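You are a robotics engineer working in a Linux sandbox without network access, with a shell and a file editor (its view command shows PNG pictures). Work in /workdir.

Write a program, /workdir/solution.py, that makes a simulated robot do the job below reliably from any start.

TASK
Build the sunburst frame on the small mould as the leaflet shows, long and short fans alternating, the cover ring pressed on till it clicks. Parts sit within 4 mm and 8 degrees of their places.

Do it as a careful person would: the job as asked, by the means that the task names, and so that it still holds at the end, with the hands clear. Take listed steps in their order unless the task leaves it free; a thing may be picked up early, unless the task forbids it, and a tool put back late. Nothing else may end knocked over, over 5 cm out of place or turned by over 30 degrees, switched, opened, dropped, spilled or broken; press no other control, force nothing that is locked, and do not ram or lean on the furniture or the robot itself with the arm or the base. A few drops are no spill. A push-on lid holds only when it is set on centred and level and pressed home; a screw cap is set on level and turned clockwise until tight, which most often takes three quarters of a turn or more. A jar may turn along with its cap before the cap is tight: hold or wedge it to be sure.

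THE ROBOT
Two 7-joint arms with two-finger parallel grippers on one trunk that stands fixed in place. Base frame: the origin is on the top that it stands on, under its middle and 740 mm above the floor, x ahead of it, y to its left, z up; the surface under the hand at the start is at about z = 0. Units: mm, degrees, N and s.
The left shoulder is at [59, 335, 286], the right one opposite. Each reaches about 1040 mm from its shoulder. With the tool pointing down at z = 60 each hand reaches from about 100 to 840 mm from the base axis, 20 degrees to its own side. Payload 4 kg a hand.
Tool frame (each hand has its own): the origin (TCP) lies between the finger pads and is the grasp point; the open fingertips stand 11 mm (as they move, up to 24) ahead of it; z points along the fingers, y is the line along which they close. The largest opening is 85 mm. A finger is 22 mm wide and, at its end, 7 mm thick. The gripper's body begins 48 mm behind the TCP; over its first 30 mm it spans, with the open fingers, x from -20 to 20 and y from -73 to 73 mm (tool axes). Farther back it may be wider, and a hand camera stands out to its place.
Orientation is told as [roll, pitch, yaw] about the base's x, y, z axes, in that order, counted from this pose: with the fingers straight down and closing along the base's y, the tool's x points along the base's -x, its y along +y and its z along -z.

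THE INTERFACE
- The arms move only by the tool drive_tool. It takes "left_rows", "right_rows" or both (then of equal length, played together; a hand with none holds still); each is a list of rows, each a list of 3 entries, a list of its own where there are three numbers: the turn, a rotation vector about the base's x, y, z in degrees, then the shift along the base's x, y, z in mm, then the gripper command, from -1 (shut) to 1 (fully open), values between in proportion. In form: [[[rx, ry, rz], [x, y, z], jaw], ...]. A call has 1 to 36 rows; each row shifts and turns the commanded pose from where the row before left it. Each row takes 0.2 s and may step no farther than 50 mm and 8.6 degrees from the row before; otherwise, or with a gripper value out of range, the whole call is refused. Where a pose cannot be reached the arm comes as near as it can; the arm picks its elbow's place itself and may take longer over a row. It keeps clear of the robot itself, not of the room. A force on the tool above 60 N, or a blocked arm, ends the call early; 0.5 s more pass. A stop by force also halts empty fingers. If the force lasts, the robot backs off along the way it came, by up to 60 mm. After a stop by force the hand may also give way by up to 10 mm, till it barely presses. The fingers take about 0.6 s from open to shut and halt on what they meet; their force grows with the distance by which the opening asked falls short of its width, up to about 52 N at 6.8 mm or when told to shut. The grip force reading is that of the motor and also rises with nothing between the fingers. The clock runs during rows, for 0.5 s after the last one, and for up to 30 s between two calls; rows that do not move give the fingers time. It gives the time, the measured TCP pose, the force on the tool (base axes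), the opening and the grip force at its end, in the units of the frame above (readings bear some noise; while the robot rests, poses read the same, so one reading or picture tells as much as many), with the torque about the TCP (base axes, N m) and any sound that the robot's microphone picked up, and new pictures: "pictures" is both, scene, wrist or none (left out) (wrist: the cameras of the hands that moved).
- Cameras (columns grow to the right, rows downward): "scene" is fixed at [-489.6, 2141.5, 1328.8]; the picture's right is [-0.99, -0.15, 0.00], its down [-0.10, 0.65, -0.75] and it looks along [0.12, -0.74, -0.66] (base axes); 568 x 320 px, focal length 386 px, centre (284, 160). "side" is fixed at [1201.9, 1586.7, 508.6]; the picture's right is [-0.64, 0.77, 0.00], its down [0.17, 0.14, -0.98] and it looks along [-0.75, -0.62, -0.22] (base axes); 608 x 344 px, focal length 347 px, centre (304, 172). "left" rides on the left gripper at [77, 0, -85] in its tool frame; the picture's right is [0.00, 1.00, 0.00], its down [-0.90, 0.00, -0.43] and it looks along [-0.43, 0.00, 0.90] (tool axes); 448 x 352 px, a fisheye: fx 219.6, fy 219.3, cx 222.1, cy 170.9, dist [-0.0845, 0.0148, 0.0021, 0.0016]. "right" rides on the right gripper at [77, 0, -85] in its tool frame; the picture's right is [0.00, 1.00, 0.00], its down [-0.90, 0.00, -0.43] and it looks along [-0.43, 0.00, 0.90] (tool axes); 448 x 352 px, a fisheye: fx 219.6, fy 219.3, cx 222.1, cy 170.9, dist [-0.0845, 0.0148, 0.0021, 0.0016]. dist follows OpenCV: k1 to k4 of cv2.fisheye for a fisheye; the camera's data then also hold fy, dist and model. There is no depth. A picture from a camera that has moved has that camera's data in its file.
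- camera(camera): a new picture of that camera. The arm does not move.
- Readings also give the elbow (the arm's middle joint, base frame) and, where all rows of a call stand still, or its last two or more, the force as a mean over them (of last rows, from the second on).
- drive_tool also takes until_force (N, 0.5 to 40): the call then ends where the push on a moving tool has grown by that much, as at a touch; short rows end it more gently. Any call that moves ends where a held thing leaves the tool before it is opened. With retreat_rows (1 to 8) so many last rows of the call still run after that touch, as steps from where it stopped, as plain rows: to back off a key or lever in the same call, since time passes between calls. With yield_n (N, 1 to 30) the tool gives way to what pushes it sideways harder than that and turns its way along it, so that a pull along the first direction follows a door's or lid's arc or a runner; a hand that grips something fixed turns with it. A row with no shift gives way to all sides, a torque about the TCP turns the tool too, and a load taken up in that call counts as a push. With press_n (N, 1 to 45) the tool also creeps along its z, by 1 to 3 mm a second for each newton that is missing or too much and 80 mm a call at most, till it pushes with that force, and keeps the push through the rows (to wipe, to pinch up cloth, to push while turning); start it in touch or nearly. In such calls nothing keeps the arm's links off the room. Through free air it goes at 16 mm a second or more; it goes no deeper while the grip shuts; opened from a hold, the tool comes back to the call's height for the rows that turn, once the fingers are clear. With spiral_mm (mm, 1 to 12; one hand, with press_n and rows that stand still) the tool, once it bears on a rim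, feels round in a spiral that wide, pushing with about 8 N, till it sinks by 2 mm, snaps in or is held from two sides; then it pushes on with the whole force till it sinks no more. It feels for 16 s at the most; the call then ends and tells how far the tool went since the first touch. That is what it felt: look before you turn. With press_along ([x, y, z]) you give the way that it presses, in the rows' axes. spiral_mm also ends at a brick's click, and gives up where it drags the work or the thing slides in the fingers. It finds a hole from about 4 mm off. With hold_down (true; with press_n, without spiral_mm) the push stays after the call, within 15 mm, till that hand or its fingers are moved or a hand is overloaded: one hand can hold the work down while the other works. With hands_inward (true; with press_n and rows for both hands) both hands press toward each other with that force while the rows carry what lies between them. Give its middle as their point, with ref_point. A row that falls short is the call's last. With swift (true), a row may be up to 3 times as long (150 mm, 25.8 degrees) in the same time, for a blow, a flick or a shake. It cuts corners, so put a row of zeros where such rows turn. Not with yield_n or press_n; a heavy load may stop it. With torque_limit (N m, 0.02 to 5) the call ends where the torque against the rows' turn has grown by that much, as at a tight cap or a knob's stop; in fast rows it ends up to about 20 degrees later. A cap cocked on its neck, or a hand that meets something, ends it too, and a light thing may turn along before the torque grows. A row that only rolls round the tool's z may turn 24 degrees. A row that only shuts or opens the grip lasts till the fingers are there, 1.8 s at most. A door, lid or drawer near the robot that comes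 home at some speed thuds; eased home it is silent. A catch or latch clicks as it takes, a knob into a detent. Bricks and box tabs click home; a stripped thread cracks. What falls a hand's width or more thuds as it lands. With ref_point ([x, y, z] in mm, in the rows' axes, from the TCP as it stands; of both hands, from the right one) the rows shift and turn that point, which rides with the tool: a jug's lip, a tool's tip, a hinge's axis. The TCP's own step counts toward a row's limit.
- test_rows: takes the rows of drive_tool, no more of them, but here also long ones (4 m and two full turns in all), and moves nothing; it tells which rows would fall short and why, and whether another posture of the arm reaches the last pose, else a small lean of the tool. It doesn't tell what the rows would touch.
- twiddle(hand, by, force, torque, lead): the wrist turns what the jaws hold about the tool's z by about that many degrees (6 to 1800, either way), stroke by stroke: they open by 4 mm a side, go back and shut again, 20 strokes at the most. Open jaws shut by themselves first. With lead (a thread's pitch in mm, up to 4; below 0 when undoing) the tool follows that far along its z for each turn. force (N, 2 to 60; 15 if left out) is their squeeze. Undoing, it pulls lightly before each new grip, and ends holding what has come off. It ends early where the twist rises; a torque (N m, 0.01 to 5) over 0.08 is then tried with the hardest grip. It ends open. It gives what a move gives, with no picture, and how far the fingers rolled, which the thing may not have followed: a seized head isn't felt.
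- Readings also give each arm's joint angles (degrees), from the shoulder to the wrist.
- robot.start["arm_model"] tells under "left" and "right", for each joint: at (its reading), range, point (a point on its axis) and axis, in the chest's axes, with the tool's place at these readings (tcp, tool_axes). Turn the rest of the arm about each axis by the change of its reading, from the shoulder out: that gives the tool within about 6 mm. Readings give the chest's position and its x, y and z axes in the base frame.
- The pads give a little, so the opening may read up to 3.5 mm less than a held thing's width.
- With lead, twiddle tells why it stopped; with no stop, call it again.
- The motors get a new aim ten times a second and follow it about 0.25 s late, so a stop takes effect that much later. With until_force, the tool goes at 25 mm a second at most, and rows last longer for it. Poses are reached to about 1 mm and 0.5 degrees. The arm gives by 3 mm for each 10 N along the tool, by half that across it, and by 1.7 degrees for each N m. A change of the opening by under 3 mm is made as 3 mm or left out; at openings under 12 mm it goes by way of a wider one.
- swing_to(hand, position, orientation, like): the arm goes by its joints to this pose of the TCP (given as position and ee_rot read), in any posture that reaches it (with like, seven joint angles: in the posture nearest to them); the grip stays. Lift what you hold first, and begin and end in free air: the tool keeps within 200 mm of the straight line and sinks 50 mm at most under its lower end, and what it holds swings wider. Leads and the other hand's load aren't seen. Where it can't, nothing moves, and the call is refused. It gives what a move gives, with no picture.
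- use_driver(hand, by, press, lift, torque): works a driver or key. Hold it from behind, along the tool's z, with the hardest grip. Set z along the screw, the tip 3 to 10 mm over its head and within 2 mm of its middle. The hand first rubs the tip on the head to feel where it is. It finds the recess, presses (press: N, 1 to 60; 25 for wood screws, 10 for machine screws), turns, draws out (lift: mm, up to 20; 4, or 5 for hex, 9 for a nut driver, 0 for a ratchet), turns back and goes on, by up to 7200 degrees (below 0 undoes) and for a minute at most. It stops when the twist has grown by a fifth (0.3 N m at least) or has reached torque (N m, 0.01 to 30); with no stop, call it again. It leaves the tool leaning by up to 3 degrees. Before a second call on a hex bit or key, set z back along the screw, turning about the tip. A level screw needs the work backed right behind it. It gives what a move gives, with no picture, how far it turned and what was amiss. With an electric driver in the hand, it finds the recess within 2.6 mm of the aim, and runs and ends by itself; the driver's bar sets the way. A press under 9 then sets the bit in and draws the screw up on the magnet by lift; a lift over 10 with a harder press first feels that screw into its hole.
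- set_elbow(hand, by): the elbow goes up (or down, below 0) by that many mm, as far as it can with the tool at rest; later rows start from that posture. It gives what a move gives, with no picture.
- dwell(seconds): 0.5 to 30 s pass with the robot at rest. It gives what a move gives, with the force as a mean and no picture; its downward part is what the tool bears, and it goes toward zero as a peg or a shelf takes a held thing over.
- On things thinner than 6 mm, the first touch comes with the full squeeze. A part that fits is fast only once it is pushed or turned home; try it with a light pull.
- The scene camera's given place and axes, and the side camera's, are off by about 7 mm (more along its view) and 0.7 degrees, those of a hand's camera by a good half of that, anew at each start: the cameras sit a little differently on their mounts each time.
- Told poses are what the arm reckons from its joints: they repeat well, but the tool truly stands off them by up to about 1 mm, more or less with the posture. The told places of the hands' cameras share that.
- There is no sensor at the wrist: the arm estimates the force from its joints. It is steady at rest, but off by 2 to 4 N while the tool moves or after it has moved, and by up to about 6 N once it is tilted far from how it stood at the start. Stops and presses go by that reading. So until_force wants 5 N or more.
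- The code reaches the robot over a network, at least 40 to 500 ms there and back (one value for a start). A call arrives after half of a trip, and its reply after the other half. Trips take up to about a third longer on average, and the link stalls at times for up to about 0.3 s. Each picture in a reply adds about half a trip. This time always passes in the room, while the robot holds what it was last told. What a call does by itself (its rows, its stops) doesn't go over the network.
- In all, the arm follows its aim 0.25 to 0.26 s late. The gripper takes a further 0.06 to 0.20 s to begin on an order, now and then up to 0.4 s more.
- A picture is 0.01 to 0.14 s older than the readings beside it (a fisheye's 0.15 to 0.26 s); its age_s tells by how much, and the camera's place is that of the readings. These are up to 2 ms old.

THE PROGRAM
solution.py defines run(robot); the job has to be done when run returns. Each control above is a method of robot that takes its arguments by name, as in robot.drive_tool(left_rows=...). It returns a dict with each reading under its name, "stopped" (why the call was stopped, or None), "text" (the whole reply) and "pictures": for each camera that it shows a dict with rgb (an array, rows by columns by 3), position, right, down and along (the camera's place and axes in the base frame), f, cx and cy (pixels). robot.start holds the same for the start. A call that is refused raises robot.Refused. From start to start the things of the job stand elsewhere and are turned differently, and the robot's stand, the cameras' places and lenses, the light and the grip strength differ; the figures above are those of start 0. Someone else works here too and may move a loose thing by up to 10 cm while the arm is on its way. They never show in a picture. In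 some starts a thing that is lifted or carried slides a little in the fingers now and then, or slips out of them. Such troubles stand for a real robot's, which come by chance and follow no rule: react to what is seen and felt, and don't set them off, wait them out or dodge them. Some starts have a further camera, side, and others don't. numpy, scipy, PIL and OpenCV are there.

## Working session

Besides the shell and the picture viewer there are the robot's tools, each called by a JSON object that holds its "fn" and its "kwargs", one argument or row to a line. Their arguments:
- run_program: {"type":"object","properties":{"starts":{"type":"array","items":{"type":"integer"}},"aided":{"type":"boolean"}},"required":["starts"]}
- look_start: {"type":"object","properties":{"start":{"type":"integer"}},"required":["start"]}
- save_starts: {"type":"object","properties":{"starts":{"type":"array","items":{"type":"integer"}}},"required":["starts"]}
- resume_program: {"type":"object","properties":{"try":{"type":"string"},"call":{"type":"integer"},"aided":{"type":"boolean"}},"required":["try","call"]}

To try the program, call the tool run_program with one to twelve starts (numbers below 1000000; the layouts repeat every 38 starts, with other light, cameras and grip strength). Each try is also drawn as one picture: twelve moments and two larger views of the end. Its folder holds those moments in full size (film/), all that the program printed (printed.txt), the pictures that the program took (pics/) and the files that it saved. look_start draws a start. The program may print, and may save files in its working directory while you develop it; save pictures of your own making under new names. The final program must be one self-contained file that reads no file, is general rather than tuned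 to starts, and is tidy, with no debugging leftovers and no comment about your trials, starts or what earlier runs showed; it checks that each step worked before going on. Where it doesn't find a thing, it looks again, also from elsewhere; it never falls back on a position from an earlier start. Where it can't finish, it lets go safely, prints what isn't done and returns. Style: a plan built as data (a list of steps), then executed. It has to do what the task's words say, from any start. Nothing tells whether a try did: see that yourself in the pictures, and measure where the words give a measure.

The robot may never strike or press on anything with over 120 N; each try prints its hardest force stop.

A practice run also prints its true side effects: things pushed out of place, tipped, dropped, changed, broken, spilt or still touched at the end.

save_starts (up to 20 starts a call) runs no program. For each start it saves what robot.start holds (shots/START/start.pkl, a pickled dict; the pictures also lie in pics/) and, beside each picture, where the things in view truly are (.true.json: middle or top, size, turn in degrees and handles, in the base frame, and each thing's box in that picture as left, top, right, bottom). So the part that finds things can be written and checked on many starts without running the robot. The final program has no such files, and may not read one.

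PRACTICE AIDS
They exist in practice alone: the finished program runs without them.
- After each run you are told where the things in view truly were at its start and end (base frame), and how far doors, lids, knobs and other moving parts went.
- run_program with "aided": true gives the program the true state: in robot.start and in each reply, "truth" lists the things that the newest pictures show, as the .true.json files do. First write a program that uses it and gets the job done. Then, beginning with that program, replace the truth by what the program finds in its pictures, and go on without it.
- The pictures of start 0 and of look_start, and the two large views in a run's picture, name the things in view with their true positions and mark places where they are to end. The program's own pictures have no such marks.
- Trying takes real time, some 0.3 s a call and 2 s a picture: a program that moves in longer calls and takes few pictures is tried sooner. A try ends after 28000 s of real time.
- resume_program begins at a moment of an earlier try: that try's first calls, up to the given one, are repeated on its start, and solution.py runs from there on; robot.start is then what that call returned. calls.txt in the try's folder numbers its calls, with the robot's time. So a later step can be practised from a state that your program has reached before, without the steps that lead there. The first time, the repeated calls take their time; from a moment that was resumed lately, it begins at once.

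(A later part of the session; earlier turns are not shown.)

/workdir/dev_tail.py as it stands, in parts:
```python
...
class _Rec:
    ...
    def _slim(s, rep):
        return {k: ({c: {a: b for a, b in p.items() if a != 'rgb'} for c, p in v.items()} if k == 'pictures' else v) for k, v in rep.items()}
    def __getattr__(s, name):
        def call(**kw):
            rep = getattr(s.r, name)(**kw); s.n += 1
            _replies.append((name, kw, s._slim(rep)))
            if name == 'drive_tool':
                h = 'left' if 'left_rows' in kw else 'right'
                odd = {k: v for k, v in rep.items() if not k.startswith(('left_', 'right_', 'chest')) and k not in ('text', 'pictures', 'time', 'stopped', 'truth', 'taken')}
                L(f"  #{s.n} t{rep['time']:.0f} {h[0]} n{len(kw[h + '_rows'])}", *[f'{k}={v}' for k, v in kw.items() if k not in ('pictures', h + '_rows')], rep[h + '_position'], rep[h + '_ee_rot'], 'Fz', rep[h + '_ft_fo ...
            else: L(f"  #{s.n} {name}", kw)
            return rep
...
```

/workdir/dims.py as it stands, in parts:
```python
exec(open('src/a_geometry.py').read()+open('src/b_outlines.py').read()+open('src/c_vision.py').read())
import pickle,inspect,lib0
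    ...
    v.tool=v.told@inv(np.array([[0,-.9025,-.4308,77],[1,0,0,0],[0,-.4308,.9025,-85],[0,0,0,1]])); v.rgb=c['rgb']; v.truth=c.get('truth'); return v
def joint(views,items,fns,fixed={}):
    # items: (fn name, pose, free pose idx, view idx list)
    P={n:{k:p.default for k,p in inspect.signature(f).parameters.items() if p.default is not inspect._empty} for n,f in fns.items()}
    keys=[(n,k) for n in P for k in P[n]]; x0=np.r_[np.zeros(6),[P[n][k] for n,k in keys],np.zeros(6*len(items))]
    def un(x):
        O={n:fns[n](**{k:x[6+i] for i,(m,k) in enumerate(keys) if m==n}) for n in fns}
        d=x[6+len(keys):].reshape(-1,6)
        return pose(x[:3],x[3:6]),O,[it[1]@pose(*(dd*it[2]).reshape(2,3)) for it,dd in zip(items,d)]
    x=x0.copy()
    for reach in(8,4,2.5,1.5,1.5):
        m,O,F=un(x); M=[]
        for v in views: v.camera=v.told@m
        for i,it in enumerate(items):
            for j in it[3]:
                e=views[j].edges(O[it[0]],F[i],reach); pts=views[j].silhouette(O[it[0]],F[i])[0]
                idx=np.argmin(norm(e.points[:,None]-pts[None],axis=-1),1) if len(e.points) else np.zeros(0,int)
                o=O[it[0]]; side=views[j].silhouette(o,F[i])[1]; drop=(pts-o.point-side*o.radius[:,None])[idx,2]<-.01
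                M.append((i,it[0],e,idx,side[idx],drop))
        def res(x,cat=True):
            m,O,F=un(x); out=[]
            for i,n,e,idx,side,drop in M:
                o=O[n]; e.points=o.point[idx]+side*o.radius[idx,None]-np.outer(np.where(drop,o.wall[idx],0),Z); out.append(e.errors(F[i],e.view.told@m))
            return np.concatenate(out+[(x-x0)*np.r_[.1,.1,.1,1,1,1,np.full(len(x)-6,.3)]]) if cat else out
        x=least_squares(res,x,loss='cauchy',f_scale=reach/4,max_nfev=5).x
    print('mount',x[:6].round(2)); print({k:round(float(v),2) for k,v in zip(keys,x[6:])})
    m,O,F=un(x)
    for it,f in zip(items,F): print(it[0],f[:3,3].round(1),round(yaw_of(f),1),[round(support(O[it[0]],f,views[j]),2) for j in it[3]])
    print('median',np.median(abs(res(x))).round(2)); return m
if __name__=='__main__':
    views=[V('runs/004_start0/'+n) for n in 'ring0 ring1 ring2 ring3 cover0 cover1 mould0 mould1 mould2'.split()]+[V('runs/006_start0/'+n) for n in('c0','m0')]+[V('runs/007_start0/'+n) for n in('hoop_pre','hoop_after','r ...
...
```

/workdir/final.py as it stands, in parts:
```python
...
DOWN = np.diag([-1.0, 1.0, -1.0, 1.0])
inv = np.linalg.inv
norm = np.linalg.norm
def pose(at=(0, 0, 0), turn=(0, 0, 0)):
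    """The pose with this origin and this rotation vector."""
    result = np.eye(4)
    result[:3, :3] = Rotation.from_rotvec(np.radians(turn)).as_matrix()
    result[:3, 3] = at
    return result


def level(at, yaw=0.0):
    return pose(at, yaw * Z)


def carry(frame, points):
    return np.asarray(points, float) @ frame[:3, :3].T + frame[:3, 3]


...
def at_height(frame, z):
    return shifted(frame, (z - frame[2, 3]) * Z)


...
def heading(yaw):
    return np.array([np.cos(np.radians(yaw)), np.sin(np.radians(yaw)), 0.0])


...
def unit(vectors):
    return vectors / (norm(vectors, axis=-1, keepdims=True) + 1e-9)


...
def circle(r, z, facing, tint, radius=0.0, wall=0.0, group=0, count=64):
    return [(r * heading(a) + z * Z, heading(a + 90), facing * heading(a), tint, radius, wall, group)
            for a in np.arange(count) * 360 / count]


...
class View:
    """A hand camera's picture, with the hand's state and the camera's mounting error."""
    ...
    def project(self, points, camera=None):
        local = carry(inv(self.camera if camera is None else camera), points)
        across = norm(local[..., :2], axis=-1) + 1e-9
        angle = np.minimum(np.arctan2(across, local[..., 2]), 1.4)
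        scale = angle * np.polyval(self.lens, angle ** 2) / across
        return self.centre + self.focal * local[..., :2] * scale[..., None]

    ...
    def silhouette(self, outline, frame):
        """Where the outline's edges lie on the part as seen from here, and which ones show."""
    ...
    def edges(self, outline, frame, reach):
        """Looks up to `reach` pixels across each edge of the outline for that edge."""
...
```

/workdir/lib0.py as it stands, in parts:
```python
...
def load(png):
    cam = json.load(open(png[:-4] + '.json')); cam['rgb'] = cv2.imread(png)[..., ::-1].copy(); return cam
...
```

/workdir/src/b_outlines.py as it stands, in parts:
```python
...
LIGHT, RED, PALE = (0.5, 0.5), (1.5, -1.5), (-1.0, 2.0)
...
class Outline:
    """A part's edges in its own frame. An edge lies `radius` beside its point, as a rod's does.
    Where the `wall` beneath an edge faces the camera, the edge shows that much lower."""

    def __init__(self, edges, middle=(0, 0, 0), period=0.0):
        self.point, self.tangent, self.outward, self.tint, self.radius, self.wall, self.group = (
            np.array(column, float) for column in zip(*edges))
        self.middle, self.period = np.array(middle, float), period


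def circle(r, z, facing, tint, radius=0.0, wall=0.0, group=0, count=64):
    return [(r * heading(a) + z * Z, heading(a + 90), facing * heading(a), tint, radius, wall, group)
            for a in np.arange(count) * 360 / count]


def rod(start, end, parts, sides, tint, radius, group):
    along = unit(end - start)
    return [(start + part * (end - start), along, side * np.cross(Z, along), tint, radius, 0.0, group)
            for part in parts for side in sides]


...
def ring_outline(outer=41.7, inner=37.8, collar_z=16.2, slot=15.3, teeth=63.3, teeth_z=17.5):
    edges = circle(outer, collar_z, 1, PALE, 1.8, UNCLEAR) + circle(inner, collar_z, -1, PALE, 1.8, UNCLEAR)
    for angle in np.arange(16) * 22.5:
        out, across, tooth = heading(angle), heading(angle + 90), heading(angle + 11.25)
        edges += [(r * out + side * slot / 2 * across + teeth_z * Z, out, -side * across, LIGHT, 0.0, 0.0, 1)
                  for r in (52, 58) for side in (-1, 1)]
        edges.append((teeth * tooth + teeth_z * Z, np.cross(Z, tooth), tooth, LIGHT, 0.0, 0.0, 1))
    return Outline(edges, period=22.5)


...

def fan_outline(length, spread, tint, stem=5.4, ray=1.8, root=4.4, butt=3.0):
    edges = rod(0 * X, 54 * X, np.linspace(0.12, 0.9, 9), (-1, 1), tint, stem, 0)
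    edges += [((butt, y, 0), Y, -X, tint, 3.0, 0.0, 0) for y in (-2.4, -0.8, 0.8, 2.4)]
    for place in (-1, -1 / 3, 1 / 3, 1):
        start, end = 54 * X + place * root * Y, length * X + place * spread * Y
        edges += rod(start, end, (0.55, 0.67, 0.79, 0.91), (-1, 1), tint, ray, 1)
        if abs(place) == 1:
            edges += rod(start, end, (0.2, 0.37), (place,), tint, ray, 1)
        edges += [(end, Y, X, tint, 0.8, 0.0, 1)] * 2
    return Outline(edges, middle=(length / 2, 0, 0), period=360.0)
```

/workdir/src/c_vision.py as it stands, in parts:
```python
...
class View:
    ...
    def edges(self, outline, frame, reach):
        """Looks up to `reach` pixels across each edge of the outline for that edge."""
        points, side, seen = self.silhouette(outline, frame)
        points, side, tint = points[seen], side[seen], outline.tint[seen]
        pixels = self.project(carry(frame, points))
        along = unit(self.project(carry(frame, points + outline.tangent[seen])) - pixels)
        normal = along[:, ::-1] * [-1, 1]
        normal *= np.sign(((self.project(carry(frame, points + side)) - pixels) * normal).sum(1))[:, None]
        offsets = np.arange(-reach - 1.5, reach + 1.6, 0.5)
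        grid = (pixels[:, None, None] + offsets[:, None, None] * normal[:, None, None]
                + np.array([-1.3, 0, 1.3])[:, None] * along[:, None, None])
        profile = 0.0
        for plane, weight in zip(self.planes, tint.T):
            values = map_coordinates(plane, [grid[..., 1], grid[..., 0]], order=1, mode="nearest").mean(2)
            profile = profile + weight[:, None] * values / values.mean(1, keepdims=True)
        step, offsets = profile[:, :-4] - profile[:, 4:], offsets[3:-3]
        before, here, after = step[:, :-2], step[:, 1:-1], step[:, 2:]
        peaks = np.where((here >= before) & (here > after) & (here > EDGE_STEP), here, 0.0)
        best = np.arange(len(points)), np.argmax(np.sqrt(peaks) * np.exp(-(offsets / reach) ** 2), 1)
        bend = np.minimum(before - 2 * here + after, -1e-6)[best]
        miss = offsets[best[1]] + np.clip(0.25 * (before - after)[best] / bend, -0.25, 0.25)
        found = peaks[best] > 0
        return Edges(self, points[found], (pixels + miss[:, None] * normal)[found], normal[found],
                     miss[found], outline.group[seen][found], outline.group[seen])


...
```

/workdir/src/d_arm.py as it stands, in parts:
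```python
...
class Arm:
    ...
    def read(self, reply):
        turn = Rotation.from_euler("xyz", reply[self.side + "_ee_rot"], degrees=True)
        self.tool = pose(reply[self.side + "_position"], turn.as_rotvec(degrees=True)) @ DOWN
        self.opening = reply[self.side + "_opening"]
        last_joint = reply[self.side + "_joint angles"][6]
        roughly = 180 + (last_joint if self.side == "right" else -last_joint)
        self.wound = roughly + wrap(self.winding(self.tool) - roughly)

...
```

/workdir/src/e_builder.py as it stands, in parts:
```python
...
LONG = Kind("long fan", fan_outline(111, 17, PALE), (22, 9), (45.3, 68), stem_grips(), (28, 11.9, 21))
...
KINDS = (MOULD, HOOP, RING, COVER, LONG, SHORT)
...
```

View /workdir/runs/009_start1/film.png

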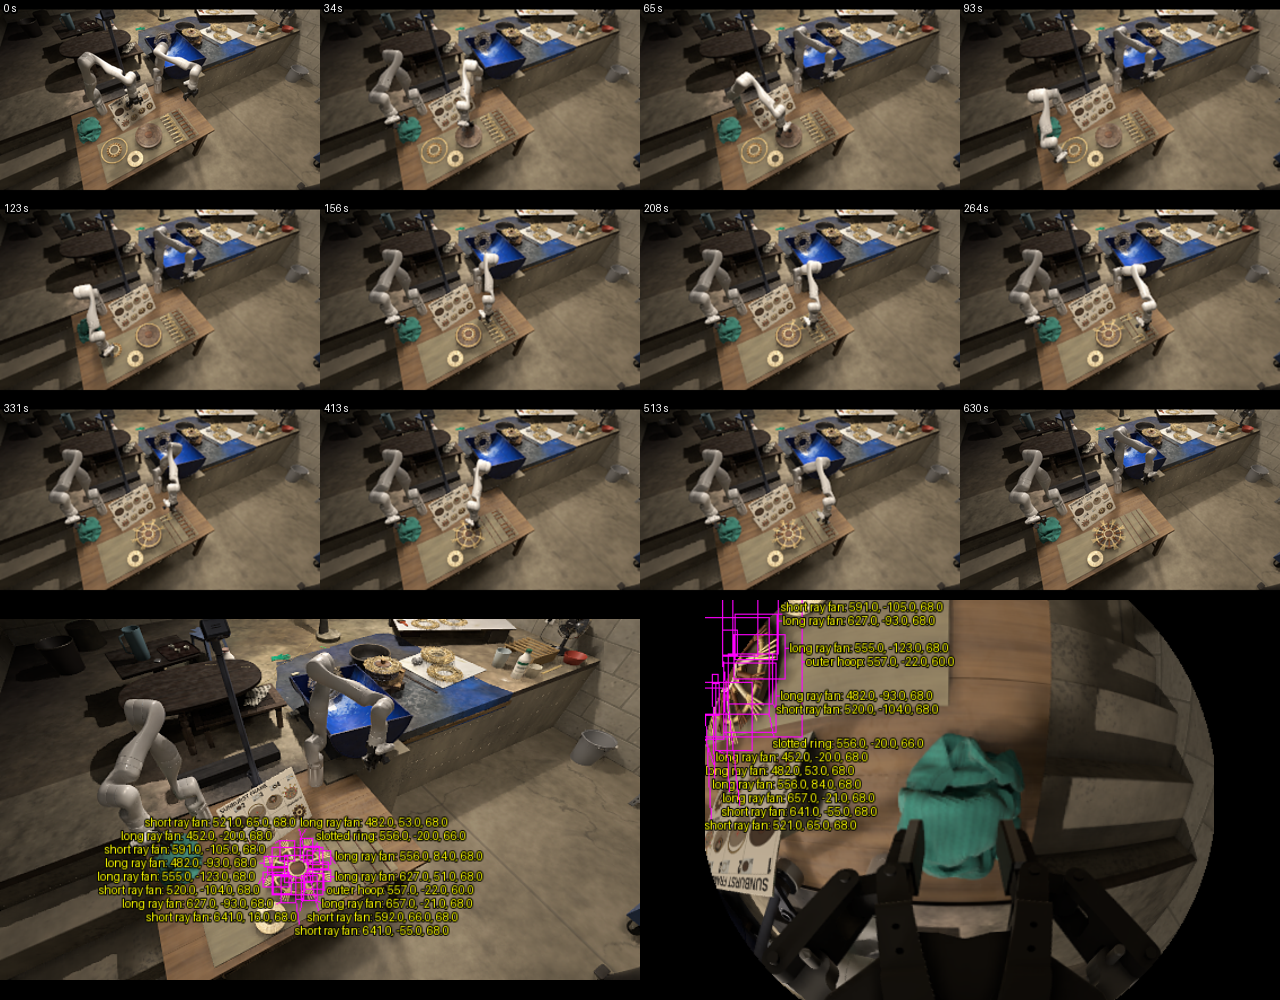

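```bash
cd /workdir && ls runs/009_start1 && ls runs/009_start1/pics | wc -l && ls runs/009_start1/pics | sed -n 7,14p; sed -n 1,135p runs/009_start1/log.txt | cut -c1-230
```

```text
calls.txt
film
film.png
log.txt
pics
printed.txt
replies.pkl
solution.py
186
000_side.json
000_side.png
005_left.json
005_left.png
007_left.json
007_left.png
010_left.json
010_left.png
survey (450, 0, 0)
  #1 t6 r n25 [362.2, -485.1, 309.9] [-0.2, -0.1, -179.8] Fz 2.1 op 85.1  {"right joints allow a turn about the tool's z of": [210.0, -140.0]}
  #2 t12 l n25 [428.5, 45.7, 310.0] [-0.2, 0.0, 180.0] Fz 0.6 op 85.1  {"left joints allow a turn about the tool's z of": [260.0, -150.0]}
  #3 camera {'camera': 'left'}
  #4 t14 l n6 [429.8, -44.4, 310.0] [0.2, 0.0, 179.9] Fz -0.2 op 85.1  {"left joints allow a turn about the tool's z of": [250.0, -160.0]}
  #5 camera {'camera': 'left'}
   detect mould 0.85[557.9 -17.8 60.8 y0.0 t0.0]
   detect mould 0.92[558.0 -18.2 61.0 y0.0 t0.0]
   detect hoop 0.98[530.1 -340.8 10.6 y0.0 t0.0] 0.26[520.8 299.4 9.0 y0.0 t0.0] 0.32[541.7 190.3 11.0 y0.0 t0.0]
   detect hoop 0.98[530.0 -340.2 11.2 y0.0 t0.0] 0.27[520.5 301.5 6.2 y0.0 t0.0] 0.35[541.5 197.6 9.6 y0.0 t0.0]
   detect slotted ring 0.94[531.0 -341.7 9.1 y-0.1 t0.0] 0.32[257.0 122.7 7.4 y14.4 t0.0]
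   detect slotted ring 0.95[530.9 -341.1 9.3 y-0.0 t0.0]
   detect cover ring 0.31[321.0 -177.5 8.6 y0.0 t0.0] 0.31[604.7 234.1 8.0 y0.0 t0.0] 0.35[562.9 235.3 8.7 y0.0 t0.0]
   detect cover ring 0.30[474.2 235.3 7.6 y0.0 t0.0] 0.41[605.0 235.0 7.8 y0.0 t0.0]
   detect long fan 0.96[477.1 164.4 23.3 y89.8 t0.0] 0.96[519.7 164.7 22.9 y89.9 t0.0] 0.96[647.1 164.0 23.5 y90.0 t0.0] 0.96[604.5 164.2 23.6 y89.9 t0.0] 0.96[434.1 165.1 22.8 y89.6 t0.0] 0.96[561.9 164.2 23.3 y89.7 t0.0] 0.43[60
   detect long fan 0.96[519.4 167.4 21.8 y89.7 t0.0] 0.96[433.9 167.2 22.4 y89.6 t0.0] 0.93[476.4 174.7 10.7 y90.1 t0.0] 0.96[604.7 166.1 23.9 y90.0 t0.0] 0.96[561.7 166.6 22.9 y89.7 t0.0] 0.93[647.2 165.9 23.4 y90.0 t0.0] 0.24[56
   detect short fan 0.37[434.9 303.6 20.7 y89.9 t0.0] 0.30[477.6 303.7 21.0 y89.9 t0.0] 0.26[520.5 303.4 21.1 y89.7 t0.0] 0.28[562.6 302.2 22.2 y89.7 t0.0] 0.35[606.2 303.3 20.8 y90.3 t0.0] 0.43[650.9 401.9 10.3 y-86.9 t0.0] 0.33[
   detect short fan 0.22[434.9 302.7 22.1 y90.2 t0.0] 0.33[520.4 302.5 20.5 y90.1 t0.0] 0.24[476.8 315.8 8.4 y90.3 t0.0] 0.26[477.9 303.1 21.6 y90.3 t0.0] 0.24[562.5 302.0 21.6 y89.6 t0.0] 0.41[518.7 305.6 21.1 y176.9 t0.0] 0.30[4
  #6 t25 l n28 [607.1, -9.0, 115.5] [0.2, 0.0, 9.6] Fz -0.1 op 85.1  {"left joints allow a turn about the tool's z of": [60.0, -340.0]}
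  #7 camera {'camera': 'left'}
  #8 t29 l n13 [515.0, 14.3, 231.0] [-0.2, -0.1, 74.4] Fz -0.4 op 85.1  {"left joints allow a turn about the tool's z of": [130.0, -280.0]}
  #9 camera {'camera': 'left'}
  #10 t34 l n14 [507.8, -18.6, 116.3] [0.2, -0.1, 144.5] Fz 0.7 op 85.1  {"left joints allow a turn about the tool's z of": [210.0, -210.0]}
  #11 camera {'camera': 'left'}
  #12 t36 l n7 [586.5, 23.2, 170.8] [0.2, -0.1, 144.5] Fz 0.1 op 85.1  {"left joints allow a turn about the tool's z of": [190.0, -200.0]}
  #13 camera {'camera': 'left'}
  #14 t41 l n14 [498.8, -20.9, 250.9] [0.0, 0.0, -145.3] Fz 1.0 op 85.1  {"left joints allow a turn about the tool's z of": [270.0, -130.0]}
  #15 camera {'camera': 'left'}
  #16 t45 l n14 [566.3, -66.7, 115.3] [0.1, 0.1, -80.4] Fz -0.1 op 85.1  {"left joints allow a turn about the tool's z of": [330.0, -60.0]}
  #17 camera {'camera': 'left'}
  #18 t51 l n22 [360.9, 485.1, 310.3] [-0.2, 0.1, 179.9] Fz 0.3 op 85.1  {"left joints allow a turn about the tool's z of": [150.0, -200.0]}
  #19 t56 r n21 [566.7, 29.7, 111.9] [0.1, 0.1, 77.6] Fz 0.1 op 85.1  {"right joints allow a turn about the tool's z of": [60.0, -340.0]}
  #20 camera {'camera': 'right'}
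  #21 t60 r n13 [510.2, -47.8, 226.7] [-0.1, -0.2, 142.5] Fz 0.5 op 85.1  {"right joints allow a turn about the tool's z of": [140.0, -280.0]}
  #22 camera {'camera': 'right'}
  #23 t65 r n14 [539.1, -66.3, 111.9] [0.2, -0.1, -147.7] Fz 0.8 op 85.1  {"right joints allow a turn about the tool's z of": [220.0, -210.0]}
  #24 camera {'camera': 'right'}
  #25 t68 r n7 [528.8, 22.5, 167.0] [0.2, 0.2, -147.3] Fz 1.0 op 85.1  {"right joints allow a turn about the tool's z of": [200.0, -210.0]}
  #26 camera {'camera': 'right'}
  #27 t72 r n13 [537.1, -74.9, 247.6] [0.1, 0.1, -77.2] Fz 3.0 op 85.1  {"right joints allow a turn about the tool's z of": [280.0, -130.0]}
  #28 camera {'camera': 'right'}
  #29 t76 r n14 [604.2, -30.5, 111.6] [-0.1, 0.3, -12.4] Fz -0.3 op 85.1  {"right joints allow a turn about the tool's z of": [340.0, -60.0]}
  #30 camera {'camera': 'right'}
find hoop 0
  #31 t82 r n23 [484.2, -359.5, 201.0] [0.1, -0.3, -157.6] Fz 0.3 op 40.9  {"right joints allow a turn about the tool's z of": [270.0, -210.0]}
  #32 camera {'camera': 'right'}
   detect hoop 0.94[527.7 -340.9 9.7 y0.0 t0.0]
  #33 t86 r n9 [570.0, -443.0, 70.0] [-0.2, 0.1, -157.6] Fz 4.0 op 40.9  {"right joints allow a turn about the tool's z of": [260.0, -180.0]}
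  #34 camera {'camera': 'right'}
   measure find hoop [528.1 -341.2 9.3 y-0.0 t0.0] d [ 0.4 -0.3 -0.4] [ 0.  0. -0.] sup 0.85 0.65
take hoop [528.1 -341.2 9.3 y-0.0 t0.0] [42.3 -102.1 25.5 y22.5 t0.0]
  #35 t88 r n2 [570.5, -442.9, 57.2] [-0.1, 0.1, -157.6] Fz 1.8 op 40.9  {"right joints allow a turn about the tool's z of": [260.0, -180.0]}
  #36 t90 r n6 until_force=8 [570.2, -442.6, 34.9] [-0.2, 0.1, -157.6] Fz 1.0 op 40.9  {"right joints allow a turn about the tool's z of": [260.0, -190.0]}
  #37 t91 r n2 [569.9, -442.9, 35.2] [0.1, -0.2, -157.6] Fz 3.0 op 12.0  {"right joints allow a turn about the tool's z of": [260.0, -190.0]}
  #38 t93 r n4 [570.2, -443.3, 47.2] [0.1, -0.1, -157.6] Fz -1.6 op 12.0  {"right joints allow a turn about the tool's z of": [260.0, -180.0]}
put hoop 0 [0.2 -110.0 25.7 y22.4 t0.2]
  #39 t97 r n15 [633.0, -208.3, 160.3] [0.1, -0.1, -157.6] Fz 1.7 op 12.0  {"right joints allow a turn about the tool's z of": [220.0, -190.0]}
  #40 camera {'camera': 'right'}
   measure track mould [556.8 -20.2 57.0 y0.0 t0.0] d [ 1.2 -0.5  0. ] [0. 0. 0.] sup 0.45
  #41 t100 r n8 [598.8, -121.9, 109.3] [0.1, -0.2, -157.6] Fz 2.4 op 12.0  {"right joints allow a turn about the tool's z of": [210.0, -210.0]}
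  #42 camera {'camera': 'right'}
   measure put hoop [556.8 -19.7 83.7 y0.0 t0.0] d [-0.2  0.4  0.3] [0. 0. 0.] sup 0.46
  #43 t102 r n2 [599.4, -123.1, 95.8] [0.1, -0.2, -157.6] Fz 1.5 op 12.0  {"right joints allow a turn about the tool's z of": [210.0, -210.0]}
  #44 t105 r n11 until_force=6 [598.8, -122.7, 80.7] [0.1, -0.2, -157.6] Fz 3.5 op 12.0 stopped in row 11 (right hand): the force on the tool changed by as much as was asked; the commanded pose now lies on the row's line, as far a
  #45 t107 r n2 [598.9, -122.7, 81.1] [0.1, -0.2, -157.6] Fz 1.4 op 23.6  {"right joints allow a turn about the tool's z of": [210.0, -210.0]}
  #46 t108 r n3 [599.2, -123.0, 95.7] [0.1, -0.1, -157.6] Fz 0.3 op 23.6  {"right joints allow a turn about the tool's z of": [210.0, -210.0]}
check hoop 0
  #47 t111 r n10 [510.6, -39.3, 227.1] [0.1, -0.2, -157.6] Fz 0.0 op 23.6  {"right joints allow a turn about the tool's z of": [200.0, -220.0]}
  #48 camera {'camera': 'right'}
   measure check hoop [556.8 -21.4 54.8 y-0.0 t0.0] d [-0.  -1.2  0.8] [ 0.  0. -0.] sup 0.95
find slotted ring 0
  #49 t116 r n14 [484.2, -360.3, 144.1] [0.0, 0.0, -157.6] Fz 2.2 op 47.7  {"right joints allow a turn about the tool's z of": [260.0, -210.0]}
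  #50 camera {'camera': 'right'}
   detect slotted ring 0.96[528.6 -341.2 9.1 y-0.2 t0.0]
  #51 t119 r n6 [547.2, -386.2, 74.0] [0.0, 0.0, -157.6] Fz 1.5 op 47.7  {"right joints allow a turn about the tool's z of": [260.0, -200.0]}
  #52 camera {'camera': 'right'}
   measure find slotted ring [528.7 -341.3 8.9 y-0.2 t0.0] d [ 0.1 -0.1 -0.2] [0. 0. 0.] sup 0.94 0.96
take slotted ring [528.7 -341.3 8.9 y-0.2 t0.0] [18.8 -45.3 30.5 y22.5 t0.0]
  #53 t121 r n2 [547.5, -386.1, 61.3] [0.0, 0.0, -157.6] Fz 1.5 op 47.7  {"right joints allow a turn about the tool's z of": [260.0, -200.0]}
  #54 t123 r n6 until_force=8 [547.5, -385.9, 39.2] [0.0, 0.0, -157.6] Fz 1.9 op 47.7  {"right joints allow a turn about the tool's z of": [260.0, -200.0]}
  #55 t124 r n2 [547.4, -385.8, 39.6] [0.0, 0.0, -157.5] Fz 1.3 op 28.3  {"right joints allow a turn about the tool's z of": [260.0, -200.0]}
  #56 t126 r n4 [547.5, -386.2, 51.1] [0.1, 0.0, -157.6] Fz -0.1 op 28.3  {"right joints allow a turn about the tool's z of": [260.0, -200.0]}
put slotted ring 0 [-0.2 -48.3 30.7 y22.7 t0.0]
  #57 t130 r n16 [596.3, -115.9, 159.4] [0.1, 0.0, -157.6] Fz 0.5 op 28.3  {"right joints allow a turn about the tool's z of": [210.0, -200.0]}
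  #58 camera {'camera': 'right'}
   measure track mould [555.6 -19.8 57.0 y0.0 t0.0] d [-1.2  0.5  0. ] [0. 0. 0.] sup 0.49
  #59 t133 r n6 [573.8, -64.2, 117.8] [0.1, 0.0, -157.6] Fz 0.7 op 28.3  {"right joints allow a turn about the tool's z of": [200.0, -210.0]}
  #60 camera {'camera': 'right'}
   measure put slotted ring [555.6 -19.1 87.4 y-0.3 t0.0] d [0.4 0.6 0.4] [ 0.1  0.  -0. ] sup 0.75
  #61 t135 r n2 [573.8, -64.9, 103.2] [0.1, 0.0, -157.6] Fz -1.5 op 28.3  {"right joints allow a turn about the tool's z of": [200.0, -210.0]}
  #62 t138 r n10 until_force=6 [573.8, -64.6, 87.5] [0.1, 0.0, -157.6] Fz 3.1 op 28.3 stopped in row 10 (right hand): the force on the tool changed by as much as was asked; the commanded pose now lies on the row's line, as far alo
  #63 t139 r n2 [573.8, -64.7, 87.4] [0.1, 0.0, -157.6] Fz 2.5 op 40.5  {"right joints allow a turn about the tool's z of": [210.0, -210.0]}
  #64 t141 r n3 [573.7, -64.6, 102.9] [0.1, 0.0, -157.6] Fz 0.1 op 40.5  {"right joints allow a turn about the tool's z of": [200.0, -210.0]}
check slotted ring 0
  #65 t143 r n6 [509.1, -38.6, 171.9] [-0.1, 0.0, -157.6] Fz 2.8 op 40.5  {"right joints allow a turn about the tool's z of": [200.0, -230.0]}
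  #66 camera {'camera': 'right'}
   measure check slotted ring [555.2 -19.3 57.1 y-0.5 t0.0] d [-0.4  0.5  0.1] [ 0.   0.  -0.3] sup 0.93
find long fan 0
  #67 t148 r n18 [362.7, -483.9, 309.5] [0.1, 0.1, 180.0] Fz 1.2 op 40.5  {"right joints allow a turn about the tool's z of": [210.0, -140.0]}
  #68 t153 l n18 [519.1, 270.0, 138.1] [-0.2, -0.1, 89.9] Fz 0.4 op 27.9  {"left joints allow a turn about the tool's z of": [150.0, -310.0]}
  #69 camera {'camera': 'left'}
   detect long fan 0.96[559.7 159.6 22.3 y90.1 t0.0] 0.96[475.9 159.5 23.2 y90.1 t0.0] 0.96[517.6 159.6 22.7 y90.1 t0.0] 0.92[601.7 159.6 21.8 y89.9 t0.0] 0.96[433.9 159.3 22.7 y90.1 t0.0] 0.96[644.0 159.5 22.0 y90.1 t0.0] 0.52[54
  #70 t156 l n6 [516.5, 196.5, 76.0] [-0.1, -0.1, 89.9] Fz 1.0 op 27.9  {"left joints allow a turn about the tool's z of": [150.0, -300.0]}
  #71 camera {'camera': 'left'}
   measure find long fan [517.8 159.6 23.0 y90.2 t0.0] d [ 0.  -0.2  0.3] [0.  0.  0.1] sup 0.96 0.79
take long fan [517.8 159.6 23.0 y90.2 t0.0] [37.0 0.0 18.2 y180.0 t0.0]
  #72 t158 l n2 [517.8, 197.1, 63.6] [-0.1, -0.1, 89.9] Fz -0.3 op 27.9  {"left joints allow a turn about the tool's z of": [150.0, -300.0]}
  #73 t160 l n6 until_force=8 [517.7, 196.6, 40.8] [0.0, 0.2, 90.2] Fz 1.7 op 27.9  {"left joints allow a turn about the tool's z of": [150.0, -300.0]}
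  #74 t162 l n2 [517.8, 196.7, 41.2] [0.0, 0.2, 90.2] Fz 2.1 op 12.0  {"left joints allow a turn about the tool's z of": [150.0, -300.0]}
  #75 t164 l n4 [517.8, 196.7, 53.2] [0.0, 0.2, 90.2] Fz -0.8 op 12.0  {"left joints allow a turn about the tool's z of": [150.0, -300.0]}
put long fan 0 [37.0 0.1 18.3 y-180.0 t0.2]
  #76 t167 l n10 [555.5, 63.5, 116.2] [-0.3, 0.3, 89.8] Fz 0.2 op 12.0  {"left joints allow a turn about the tool's z of": [150.0, -270.0]}
  #77 camera {'camera': 'left'}
   measure track slotted ring [555.2 -20.1 57.0 y89.7 t0.0] d [-0.8 -0.   0. ] [0.  0.  0.2] sup 0.85
   measure put long fan [556.1 24.4 98.0 y90.5 t0.0] d [-1.9 -0.7 -0.1] [ 0.3 -0.1  0.8] sup 0.40
  #78 t169 l n2 [556.2, 64.6, 102.2] [-0.3, 0.4, 88.9] Fz 0.3 op 12.0  {"left joints allow a turn about the tool's z of": [150.0, -270.0]}
  #79 t172 l n10 until_force=6 [555.8, 64.4, 87.4] [-0.3, 0.3, 88.9] Fz 1.3 op 12.0 stopped in row 10 (left hand): the force on the tool changed by as much as was asked; the commanded pose now lies on the row's line, as far along 
  #80 t173 l n2 [556.0, 64.4, 87.3] [-0.3, 0.3, 88.9] Fz 0.6 op 21.3  {"left joints allow a turn about the tool's z of": [150.0, -280.0]}
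  #81 t175 l n3 [555.4, 64.7, 102.3] [-0.3, 0.3, 88.9] Fz -1.4 op 21.3  {"left joints allow a turn about the tool's z of": [150.0, -270.0]}
check long fan 0
  #82 t176 l n2 [554.7, 64.6, 137.8] [-0.4, 0.4, 88.9] Fz -0.5 op 21.3  {"left joints allow a turn about the tool's z of": [150.0, -270.0]}
  #83 camera {'camera': 'left'}
   measure track slotted ring [555.2 -20.0 57.0 y89.6 t0.0] d [ 0.1 -0.   0. ] [ 0.   0.  -0.1] sup 0.96
   measure check long fan [555.9 28.5 68.0 y89.3 t0.0] d [ 3.1 -0.4  0. ] [ 0.   0.  -0.3] sup 0.79
find long fan 2
  #84 t179 l n9 [559.7, 265.6, 137.4] [0.0, 0.2, 90.2] Fz 0.0 op 28.3  {"left joints allow a turn about the tool's z of": [140.0, -310.0]}
  #85 camera {'camera': 'left'}
   detect long fan 0.96[601.5 159.9 22.3 y90.1 t0.0] 0.96[643.5 159.7 22.3 y89.9 t0.0] 0.96[559.4 159.7 22.2 y90.0 t0.0] 0.96[475.5 159.6 22.8 y90.0 t0.0] 0.96[685.5 159.5 22.4 y90.0 t0.0] 0.83[433.3 159.5 22.4 y90.2 t0.0] 0.39[67
  #86 t182 l n6 [559.0, 196.4, 74.4] [0.2, 0.0, 90.2] Fz 1.3 op 28.3  {"left joints allow a turn about the tool's z of": [150.0, -300.0]}
  #87 camera {'camera': 'left'}
   measure find long fan [559.8 159.8 22.8 y90.2 t0.0] d [ 0.1 -0.4  0.6] [0.  0.  0.2] sup 0.96 0.79
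take long fan [559.8 159.8 22.8 y90.2 t0.0] [37.0 0.0 18.2 y180.0 t0.0]
  #88 t184 l n2 [559.5, 196.1, 63.1] [0.2, 0.0, 90.2] Fz 0.8 op 28.3  {"left joints allow a turn about the tool's z of": [150.0, -300.0]}
  #89 t186 l n6 until_force=8 [559.7, 196.6, 41.0] [0.2, 0.0, 90.2] Fz 1.0 op 28.3  {"left joints allow a turn about the tool's z of": [150.0, -300.0]}
  #90 t188 l n2 [559.7, 196.6, 40.9] [0.2, 0.0, 90.2] Fz 1.1 op 12.0  {"left joints allow a turn about the tool's z of": [150.0, -300.0]}
```

```bash
cd /workdir && sed -i "s/if not k.startswith(('left_', 'right_', 'chest'))/if not k.startswith(('left', 'right', 'chest'))/; s/rep\['stopped'\] or ''/(rep['stopped'] or '')[:95]/" dev_tail.py && cat > off.py <<'E'
import glob,pickle,re,sys,os
exec(''.join(open(f).read() for f in sorted(glob.glob('/workdir/src/[a-z]_*.py'))))
class Run:
    def __init__(s,n):
        s.dir=sorted(glob.glob(f'/workdir/runs/{n:03d}_*'))[0]; s.rep=pickle.load(open(s.dir+'/replies.pkl','rb')); s.log=open(s.dir+'/log.txt').read().split('\n')
        s.mount={}
        for l in open(s.dir+'/printed.txt').read().split('\n')+s.log:
            m=re.match(r'(?:mount )?(left|right) \[(.*?)\] \[(.*?)\]',l)
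            if m: s.mount[m[1]]=pose(*[np.array(m[i].split(),float) for i in(2,3)])
        s.pics={int(os.path.basename(f).split('_')[0]):f for f in glob.glob(s.dir+'/pics/*.png')}
        s.cams=[i for i,r in enumerate(s.rep) if r[0]=='camera']; s.files=[s.pics[k] for k in sorted(s.pics) if k>0]
    def view(s,i):
        side=s.rep[i][1]['camera']; p=dict(s.rep[i][2]['pictures'][side]); p['rgb']=cv2.imread(s.files[s.cams.index(i)])[...,::-1]
        r=next(s.rep[j][2] for j in range(i,-1,-1) if side+'_position' in s.rep[j][2])
        tool=pose(r[side+'_position'],Rotation.from_euler('xyz',r[side+'_ee_rot'],degrees=True).as_rotvec(degrees=True))@DOWN
        v=View(p,tool,r[side+'_opening'],s.mount.get(side,np.eye(4))); v.rgb=p['rgb']; v.n=i; return v
    def measures(s,who,name=''):
        out=[];cam=None
        for l in s.log:
            m=re.match(r'  #(\d+) camera',l)
            if m: cam=int(m[1])
            m=re.match(r'   measure (\w+) ([a-z ]+) \[(\S+) (\S+) (\S+) y(\S+) t',l)
            if m and m[1]==who and name in m[2]: out.append((cam,next(k for k in KINDS if k.name==m[2]),level([float(m[i]) for i in(3,4,5)],float(m[6]))))
        return out
def draw(v,items=(),box=(0,0,448,352),s=2,gamma=1,text=''):
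    x0,y0,x1,y1=box; im=(255*(v.rgb/255.)**gamma).astype(np.uint8)
    im=cv2.resize(np.ascontiguousarray(im[y0:y1,x0:x1,::-1]),None,fx=s,fy=s,interpolation=cv2.INTER_CUBIC)
    for o,f in items:
        pts,_,seen=v.silhouette(o,f); e=v.edges(o,f,2.0); hit=e.points[abs(e.miss)<1.3]
        for p,q in zip(pts[seen],v.project(carry(f,pts[seen]))):
            ok=len(hit) and norm(hit-p,axis=1).min()<1e-6
            cv2.circle(im,tuple(np.rint((q-[x0,y0]+.5)*s-.5).astype(int).tolist()),1,(0,255,0) if ok else (255,0,255),-1)
    cv2.putText(im,f'{v.n} {text}',(3,12),0,.4,(0,255,255),1); return im
def sheet(ims,cols,out='v/a.png'):
    h=max(i.shape[0] for i in ims); w=max(i.shape[1] for i in ims); o=np.zeros((h*((len(ims)+cols-1)//cols),w*cols,3),np.uint8)
    for k,i in enumerate(ims): o[(k//cols)*h:(k//cols)*h+i.shape[0],(k%cols)*w:(k%cols)*w+i.shape[1]]=i
    cv2.imwrite('/workdir/'+out,o)
E
python3 - <<'E'
from off import *
r=Run(9)
P=r.measures('put','fan'); C=r.measures('check','fan')
ims=[draw(r.view(n),[(k.outline,f)],(172,100,272,310),2.2,.7) for n,k,f in P[:12:2]+P[12:14]]+[draw(r.view(n),[(k.outline,f)],(172,100,272,310),2.2,.7) for n,k,f in C[:12:2]+C[12:14]]
sheet(ims,8)
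E
grep "measure put" runs/009_start1/log.txt | cut -c15-140
```

```text
 hoop [556.8 -19.7 83.7 y0.0 t0.0] d [-0.2  0.4  0.3] [0. 0. 0.] sup 0.46
 slotted ring [555.6 -19.1 87.4 y-0.3 t0.0] d [0.4 0.6 0.4] [ 0.1  0.  -0. ] sup 0.75
 long fan [556.1 24.4 98.0 y90.5 t0.0] d [-1.9 -0.7 -0.1] [ 0.3 -0.1  0.8] sup 0.40
 long fan [524.4 10.2 98.1 y134.0 t0.0] d [-2.3  0.1  0.1] [-0.2 -0.1 -0.6] sup 0.59
 long fan [511.9 -20.0 97.9 y179.1 t0.0] d [-2.5  0.3  0.6] [ 0.1  0.2 -0.3] sup 0.58
 long fan [525.3 -51.0 97.7 y-135.9 t0.0] d [-2.4  1.   0. ] [ 0.1  0.  -0.7] sup 0.58
 long fan [555.2 -64.1 98.1 y-91.4 t0.0] d [-1.5  0.2  0.1] [ 0.  -0.1 -0.9] sup 0.67
 long fan [586.3 -51.3 97.7 y-45.7 t0.0] d [-1.1  0.1  0.3] [-0.4  0.1 -0.1] sup 0.10
 long fan [599.1 -20.2 97.6 y-0.2 t0.0] d [-1.3  0.1 -0. ] [0.1 0.1 0.1] sup 0.42
 long fan [586.1 11.0 98.1 y44.4 t0.0] d [-1.5  0.2 -0.2] [ 0.2  0.  -0.3] sup 0.27
 short fan [538.1 21.4 98.7 y111.2 t0.0] d [-0.5  0.4  0.2] [-0.3 -0.2 -0.7] sup 0.56
 short fan [514.4 -3.2 98.3 y155.8 t0.0] d [-0.7  0.4  0.2] [ 0.  -0.1 -0.4] sup 0.50
 short fan [514.2 -37.2 97.3 y-159.1 t0.0] d [-0.3  1.1 -0. ] [-0.3 -0.  -0.5] sup 0.47
 short fan [538.3 -61.0 97.8 y-112.8 t0.0] d [-0.  -0.6  0.3] [0.2 0.1 0.7] sup 0.47
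 short fan [571.0 -60.2 98.0 y-66.8 t0.0] d [-1.  -0.8  0.4] [-0.  -0.2  1.4] sup 0.53
 short fan [599.2 -36.5 97.8 y-22.8 t0.0] d [0.1 0.5 0.1] [-0.2  0.1 -0.6] sup 0.53
 short fan [598.1 -3.1 98.4 y22.9 t0.0] d [-0.5 -0.2 -0.1] [-0.2  0.  -0. ] sup 0.44
 short fan [574.5 21.1 97.9 y68.0 t0.0] d [-0.9 -0.5 -0. ] [ 0.1 -0.  -0.1] sup 0.53
```

View /workdir/v/a.png

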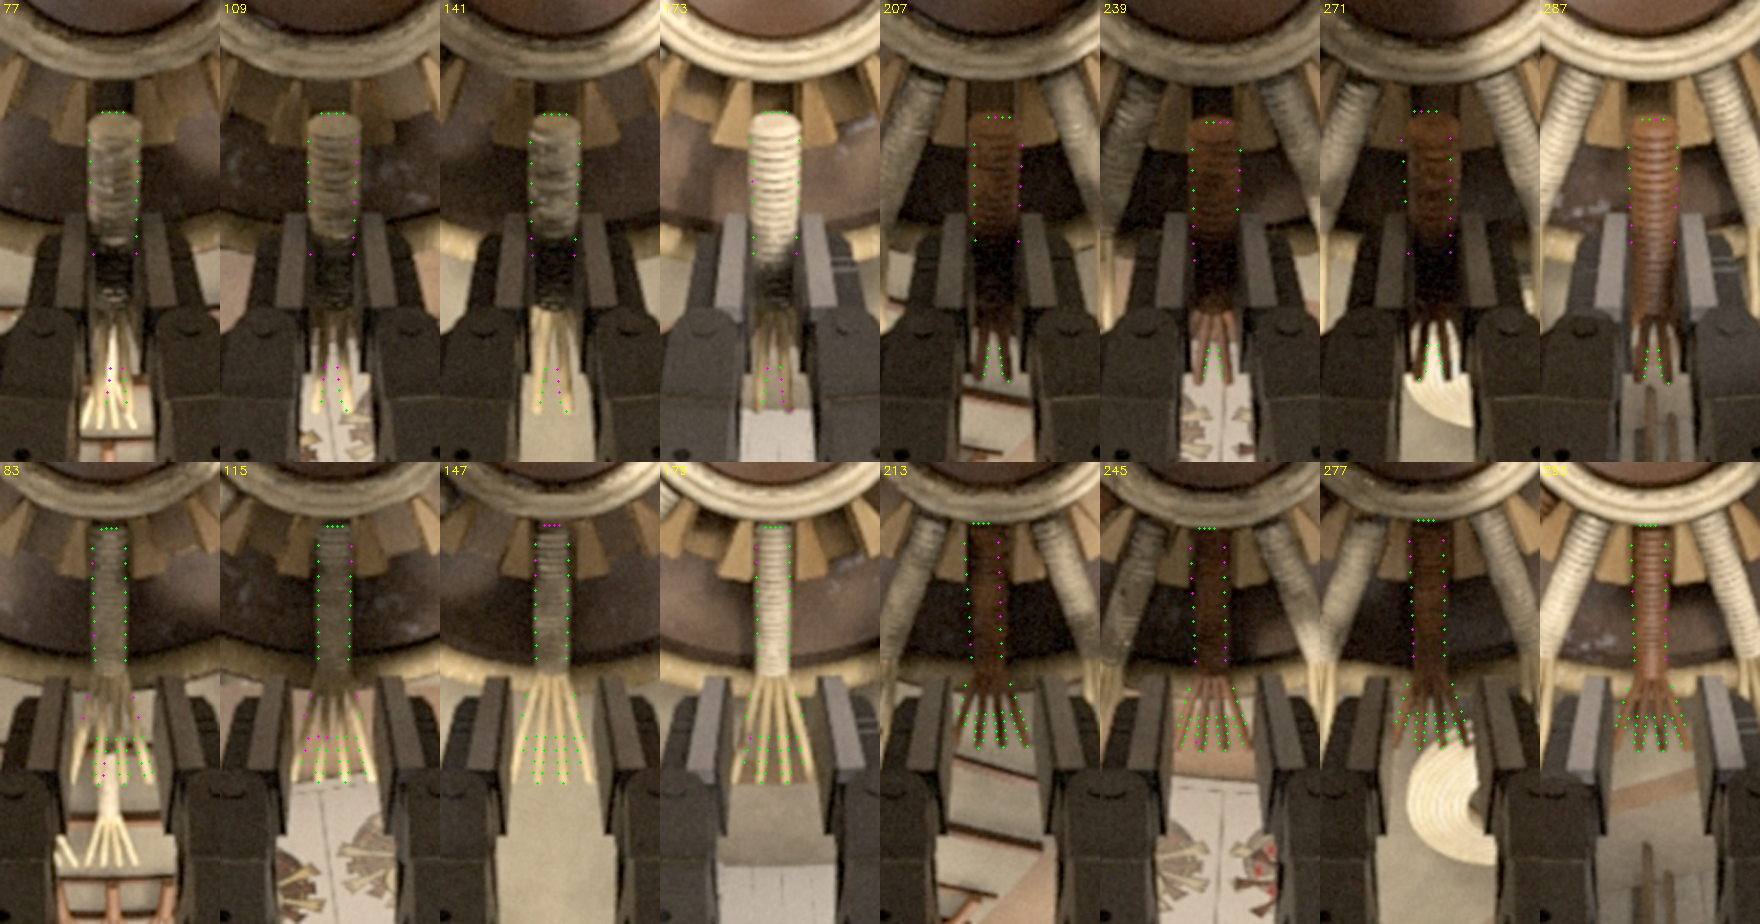

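```bash
cd /workdir && python3 - <<'E'
import re
p='src/b_outlines.py'; s=open(p).read()
s=s.replace('''    """A part's edges in its own frame. An edge lies `radius` beside its point, as a rod's does.
    Where the `wall` beneath an edge faces the camera, the edge shows that much lower."""''','''    """A part's edges in its own frame, in short pieces that run from `point` by `tangent` either way.
    An edge lies `radius` beside its point, as a rod's does. Where the `wall` beneath an edge faces
    the camera, the edge shows that much lower."""''')
s=s.replace("heading(a + 90), facing * heading(a), tint, radius, wall, group)","2 * heading(a + 90), facing * heading(a), tint, radius, wall, group)")
s=s.replace("(start + part * (end - start), along, side","(start + part * (end - start), 2.4 * along, side")
s=s.replace("teeth_z * Z, out, -side * across","teeth_z * Z, 2 * out, -side * across").replace("np.cross(Z, tooth), tooth","2 * np.cross(Z, tooth), tooth")
s=s[:s.index('def fan_outline')]+'''def fan_outline(length, spread, tint, stem=5.4, ray=1.8, root=4.4, butt=5.5):
    edges = rod(0 * X, 54 * X, np.linspace(0.1, 0.9, 9), (-1, 1), tint, stem, 0)
    for y in (-3, -1.5, 0, 1.5, 3):
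        rim = np.sqrt(butt ** 2 - y ** 2)
        edges.append(((0, y, rim), 1.2 * Y, -X, tint, 0.0, 2 * rim, 0))
    for place in (-1, -1 / 3, 1 / 3, 1):
        start, end = 54 * X + place * root * Y, length * X + place * spread * Y
        edges += rod(start, end, (0.55, 0.67, 0.79, 0.91), (-1, 1), tint, ray, 1)
        if abs(place) == 1:
            edges += rod(start, end, (0.2, 0.37), (place,), tint, ray, 1)
        edges += [(end, 0.8 * Y, X, tint, 0.8, 0.0, 1)] * 2
    return Outline(edges, middle=(length / 2, 0, 0), period=360.0)


'''
open(p,'w').write(s)
p='src/c_vision.py'; s=open(p).read()
s=s.replace('''        along = unit(self.project(carry(frame, points + outline.tangent[seen])) - pixels)
        normal = along[:, ::-1] * [-1, 1]''','''        along = self.project(carry(frame, points + outline.tangent[seen])) - pixels
        normal = unit(along)[:, ::-1] * [-1, 1]''')
s=s.replace("np.array([-1.3, 0, 1.3])[:, None] * along","np.linspace(-1, 1, 5)[:, None] * along")
s=s.replace("offsets = np.arange(-reach - 1.5, reach + 1.6, 0.5)","offsets = np.arange(-reach - 2, reach + 2.1, 0.5)")
s=s.replace("step, offsets = profile[:, :-4] - profile[:, 4:], offsets[3:-3]","step = sum(profile[:, 3 - i:-3 - i] - np.roll(profile, -i, 1)[:, 3:-3] for i in (1, 2, 3)) / 3\n        offsets = offsets[4:-4]")
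open(p,'w').write(s)
E
cat > refit.py <<'E'
from off import *
import inspect
src=open('dims.py').read(); exec(src[src.index('def joint'):src.index("if __name__")].replace("m,O,F=un(x); M=[]","m,O,F=un(x); M=[]").replace("pose(x[:3],x[3:6])","MOUNT"))
r=Run(9); MOUNT=r.mount['left']
for name,tint,L0,S0 in(('long',PALE,111.,17.),('short',RED,91.,15.)):
    views=[];it=[]
    for n,k,f in r.measures('find',name):
        views+=[r.view(n-2),r.view(n)]; it.append((name,at_height(f,22),np.array([1,1,0,0,0,1]),[len(views)-2,len(views)-1]))
    joint(views,it,{name:eval(f"lambda length={L0},spread={S0},stem=5.6,ray=1.7,root=4.,butt=5.5:fan_outline(length,spread,tint,stem,ray,root,butt)")})
E
python3 refit.py
```

```text
mount [0. 0. 0. 0. 0. 0.]
{('long', 'length'): 110.69, ('long', 'spread'): 17.08, ('long', 'stem'): 5.43, ('long', 'ray'): 1.69, ('long', 'root'): 4.47, ('long', 'butt'): 3.06}
long [517.8 160.4  22. ] 90.2 [np.float64(0.96), np.float64(0.84)]
long [559.9 160.5  22. ] 90.3 [np.float64(0.96), np.float64(0.8)]
long [601.7 160.7  22. ] 90.2 [np.float64(0.96), np.float64(0.8)]
long [643.8 160.6  22. ] 90.2 [np.float64(0.96), np.float64(0.8)]
long [685.9 160.7  22. ] 90.2 [np.float64(0.92), np.float64(0.8)]
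long [727.9 160.4  22. ] 90.2 [np.float64(0.96), np.float64(0.76)]
long [475.7 160.5  22. ] 90.3 [np.float64(0.96), np.float64(0.84)]
long [433.6 160.2  22. ] 90.2 [np.float64(0.96), np.float64(0.76)]
median 0.16
mount [0. 0. 0. 0. 0. 0.]
{('short', 'length'): 90.52, ('short', 'spread'): 14.82, ('short', 'stem'): 5.54, ('short', 'ray'): 2.11, ('short', 'root'): 4.69, ('short', 'butt'): 3.95}
short [559.5 300.3  22. ] 90.0 [np.float64(0.93), np.float64(0.9)]
short [475.7 300.3  22. ] 90.0 [np.float64(0.89), np.float64(0.92)]
short [433.6 299.9  22. ] 89.9 [np.float64(0.96), np.float64(0.92)]
short [517.6 300.3  22. ] 89.9 [np.float64(0.91), np.float64(0.88)]
short [601.8 300.1  22. ] 89.9 [np.float64(0.89), np.float64(0.93)]
short [643.9 300.2  22. ] 89.9 [np.float64(0.91), np.float64(0.93)]
short [685.7 300.4  22. ] 89.9 [np.float64(0.91), np.float64(0.93)]
short [727.6 300.4  22. ] 89.9 [np.float64(0.93), np.float64(0.93)]
median 0.13<string>:135: RuntimeWarning: invalid value encountered in sqrt
```

```bash
cd /workdir && python3 - <<'E'
from off import *
r=Run(9); ims=[]
F=r.measures('find','fan'); P=r.measures('put','fan')
for j in (0,3,9,12):
    n,k,f=F[j]; f=at_height(f,22); f[1,3]=159.7 if k is LONG else 299.8
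    held=inv(r.view(n).tool)  # unused
    for v,ff in((r.view(n-2),f),(r.view(n),f)):
        c=v.project(ff[:3,3]).astype(int); ims.append(draw(v,[(k.outline,ff)],(c[0]-22,c[1]-14,c[0]+22,c[1]+30),6,.8))
    rep=r.rep[n+3][2]; tool=pose(rep['left_position'],Rotation.from_euler('xyz',rep['left_ee_rot'],degrees=True).as_rotvec(degrees=True))@DOWN
    v=r.view(P[j][0]); ff=v.tool@inv(tool)@f; c=v.project(ff[:3,3]).astype(int); ims.append(draw(v,[(k.outline,ff)],(c[0]-22,c[1]-14,c[0]+22,c[1]+30),6,.7))
sheet(ims,6)
E
```

```text
(no output)
```

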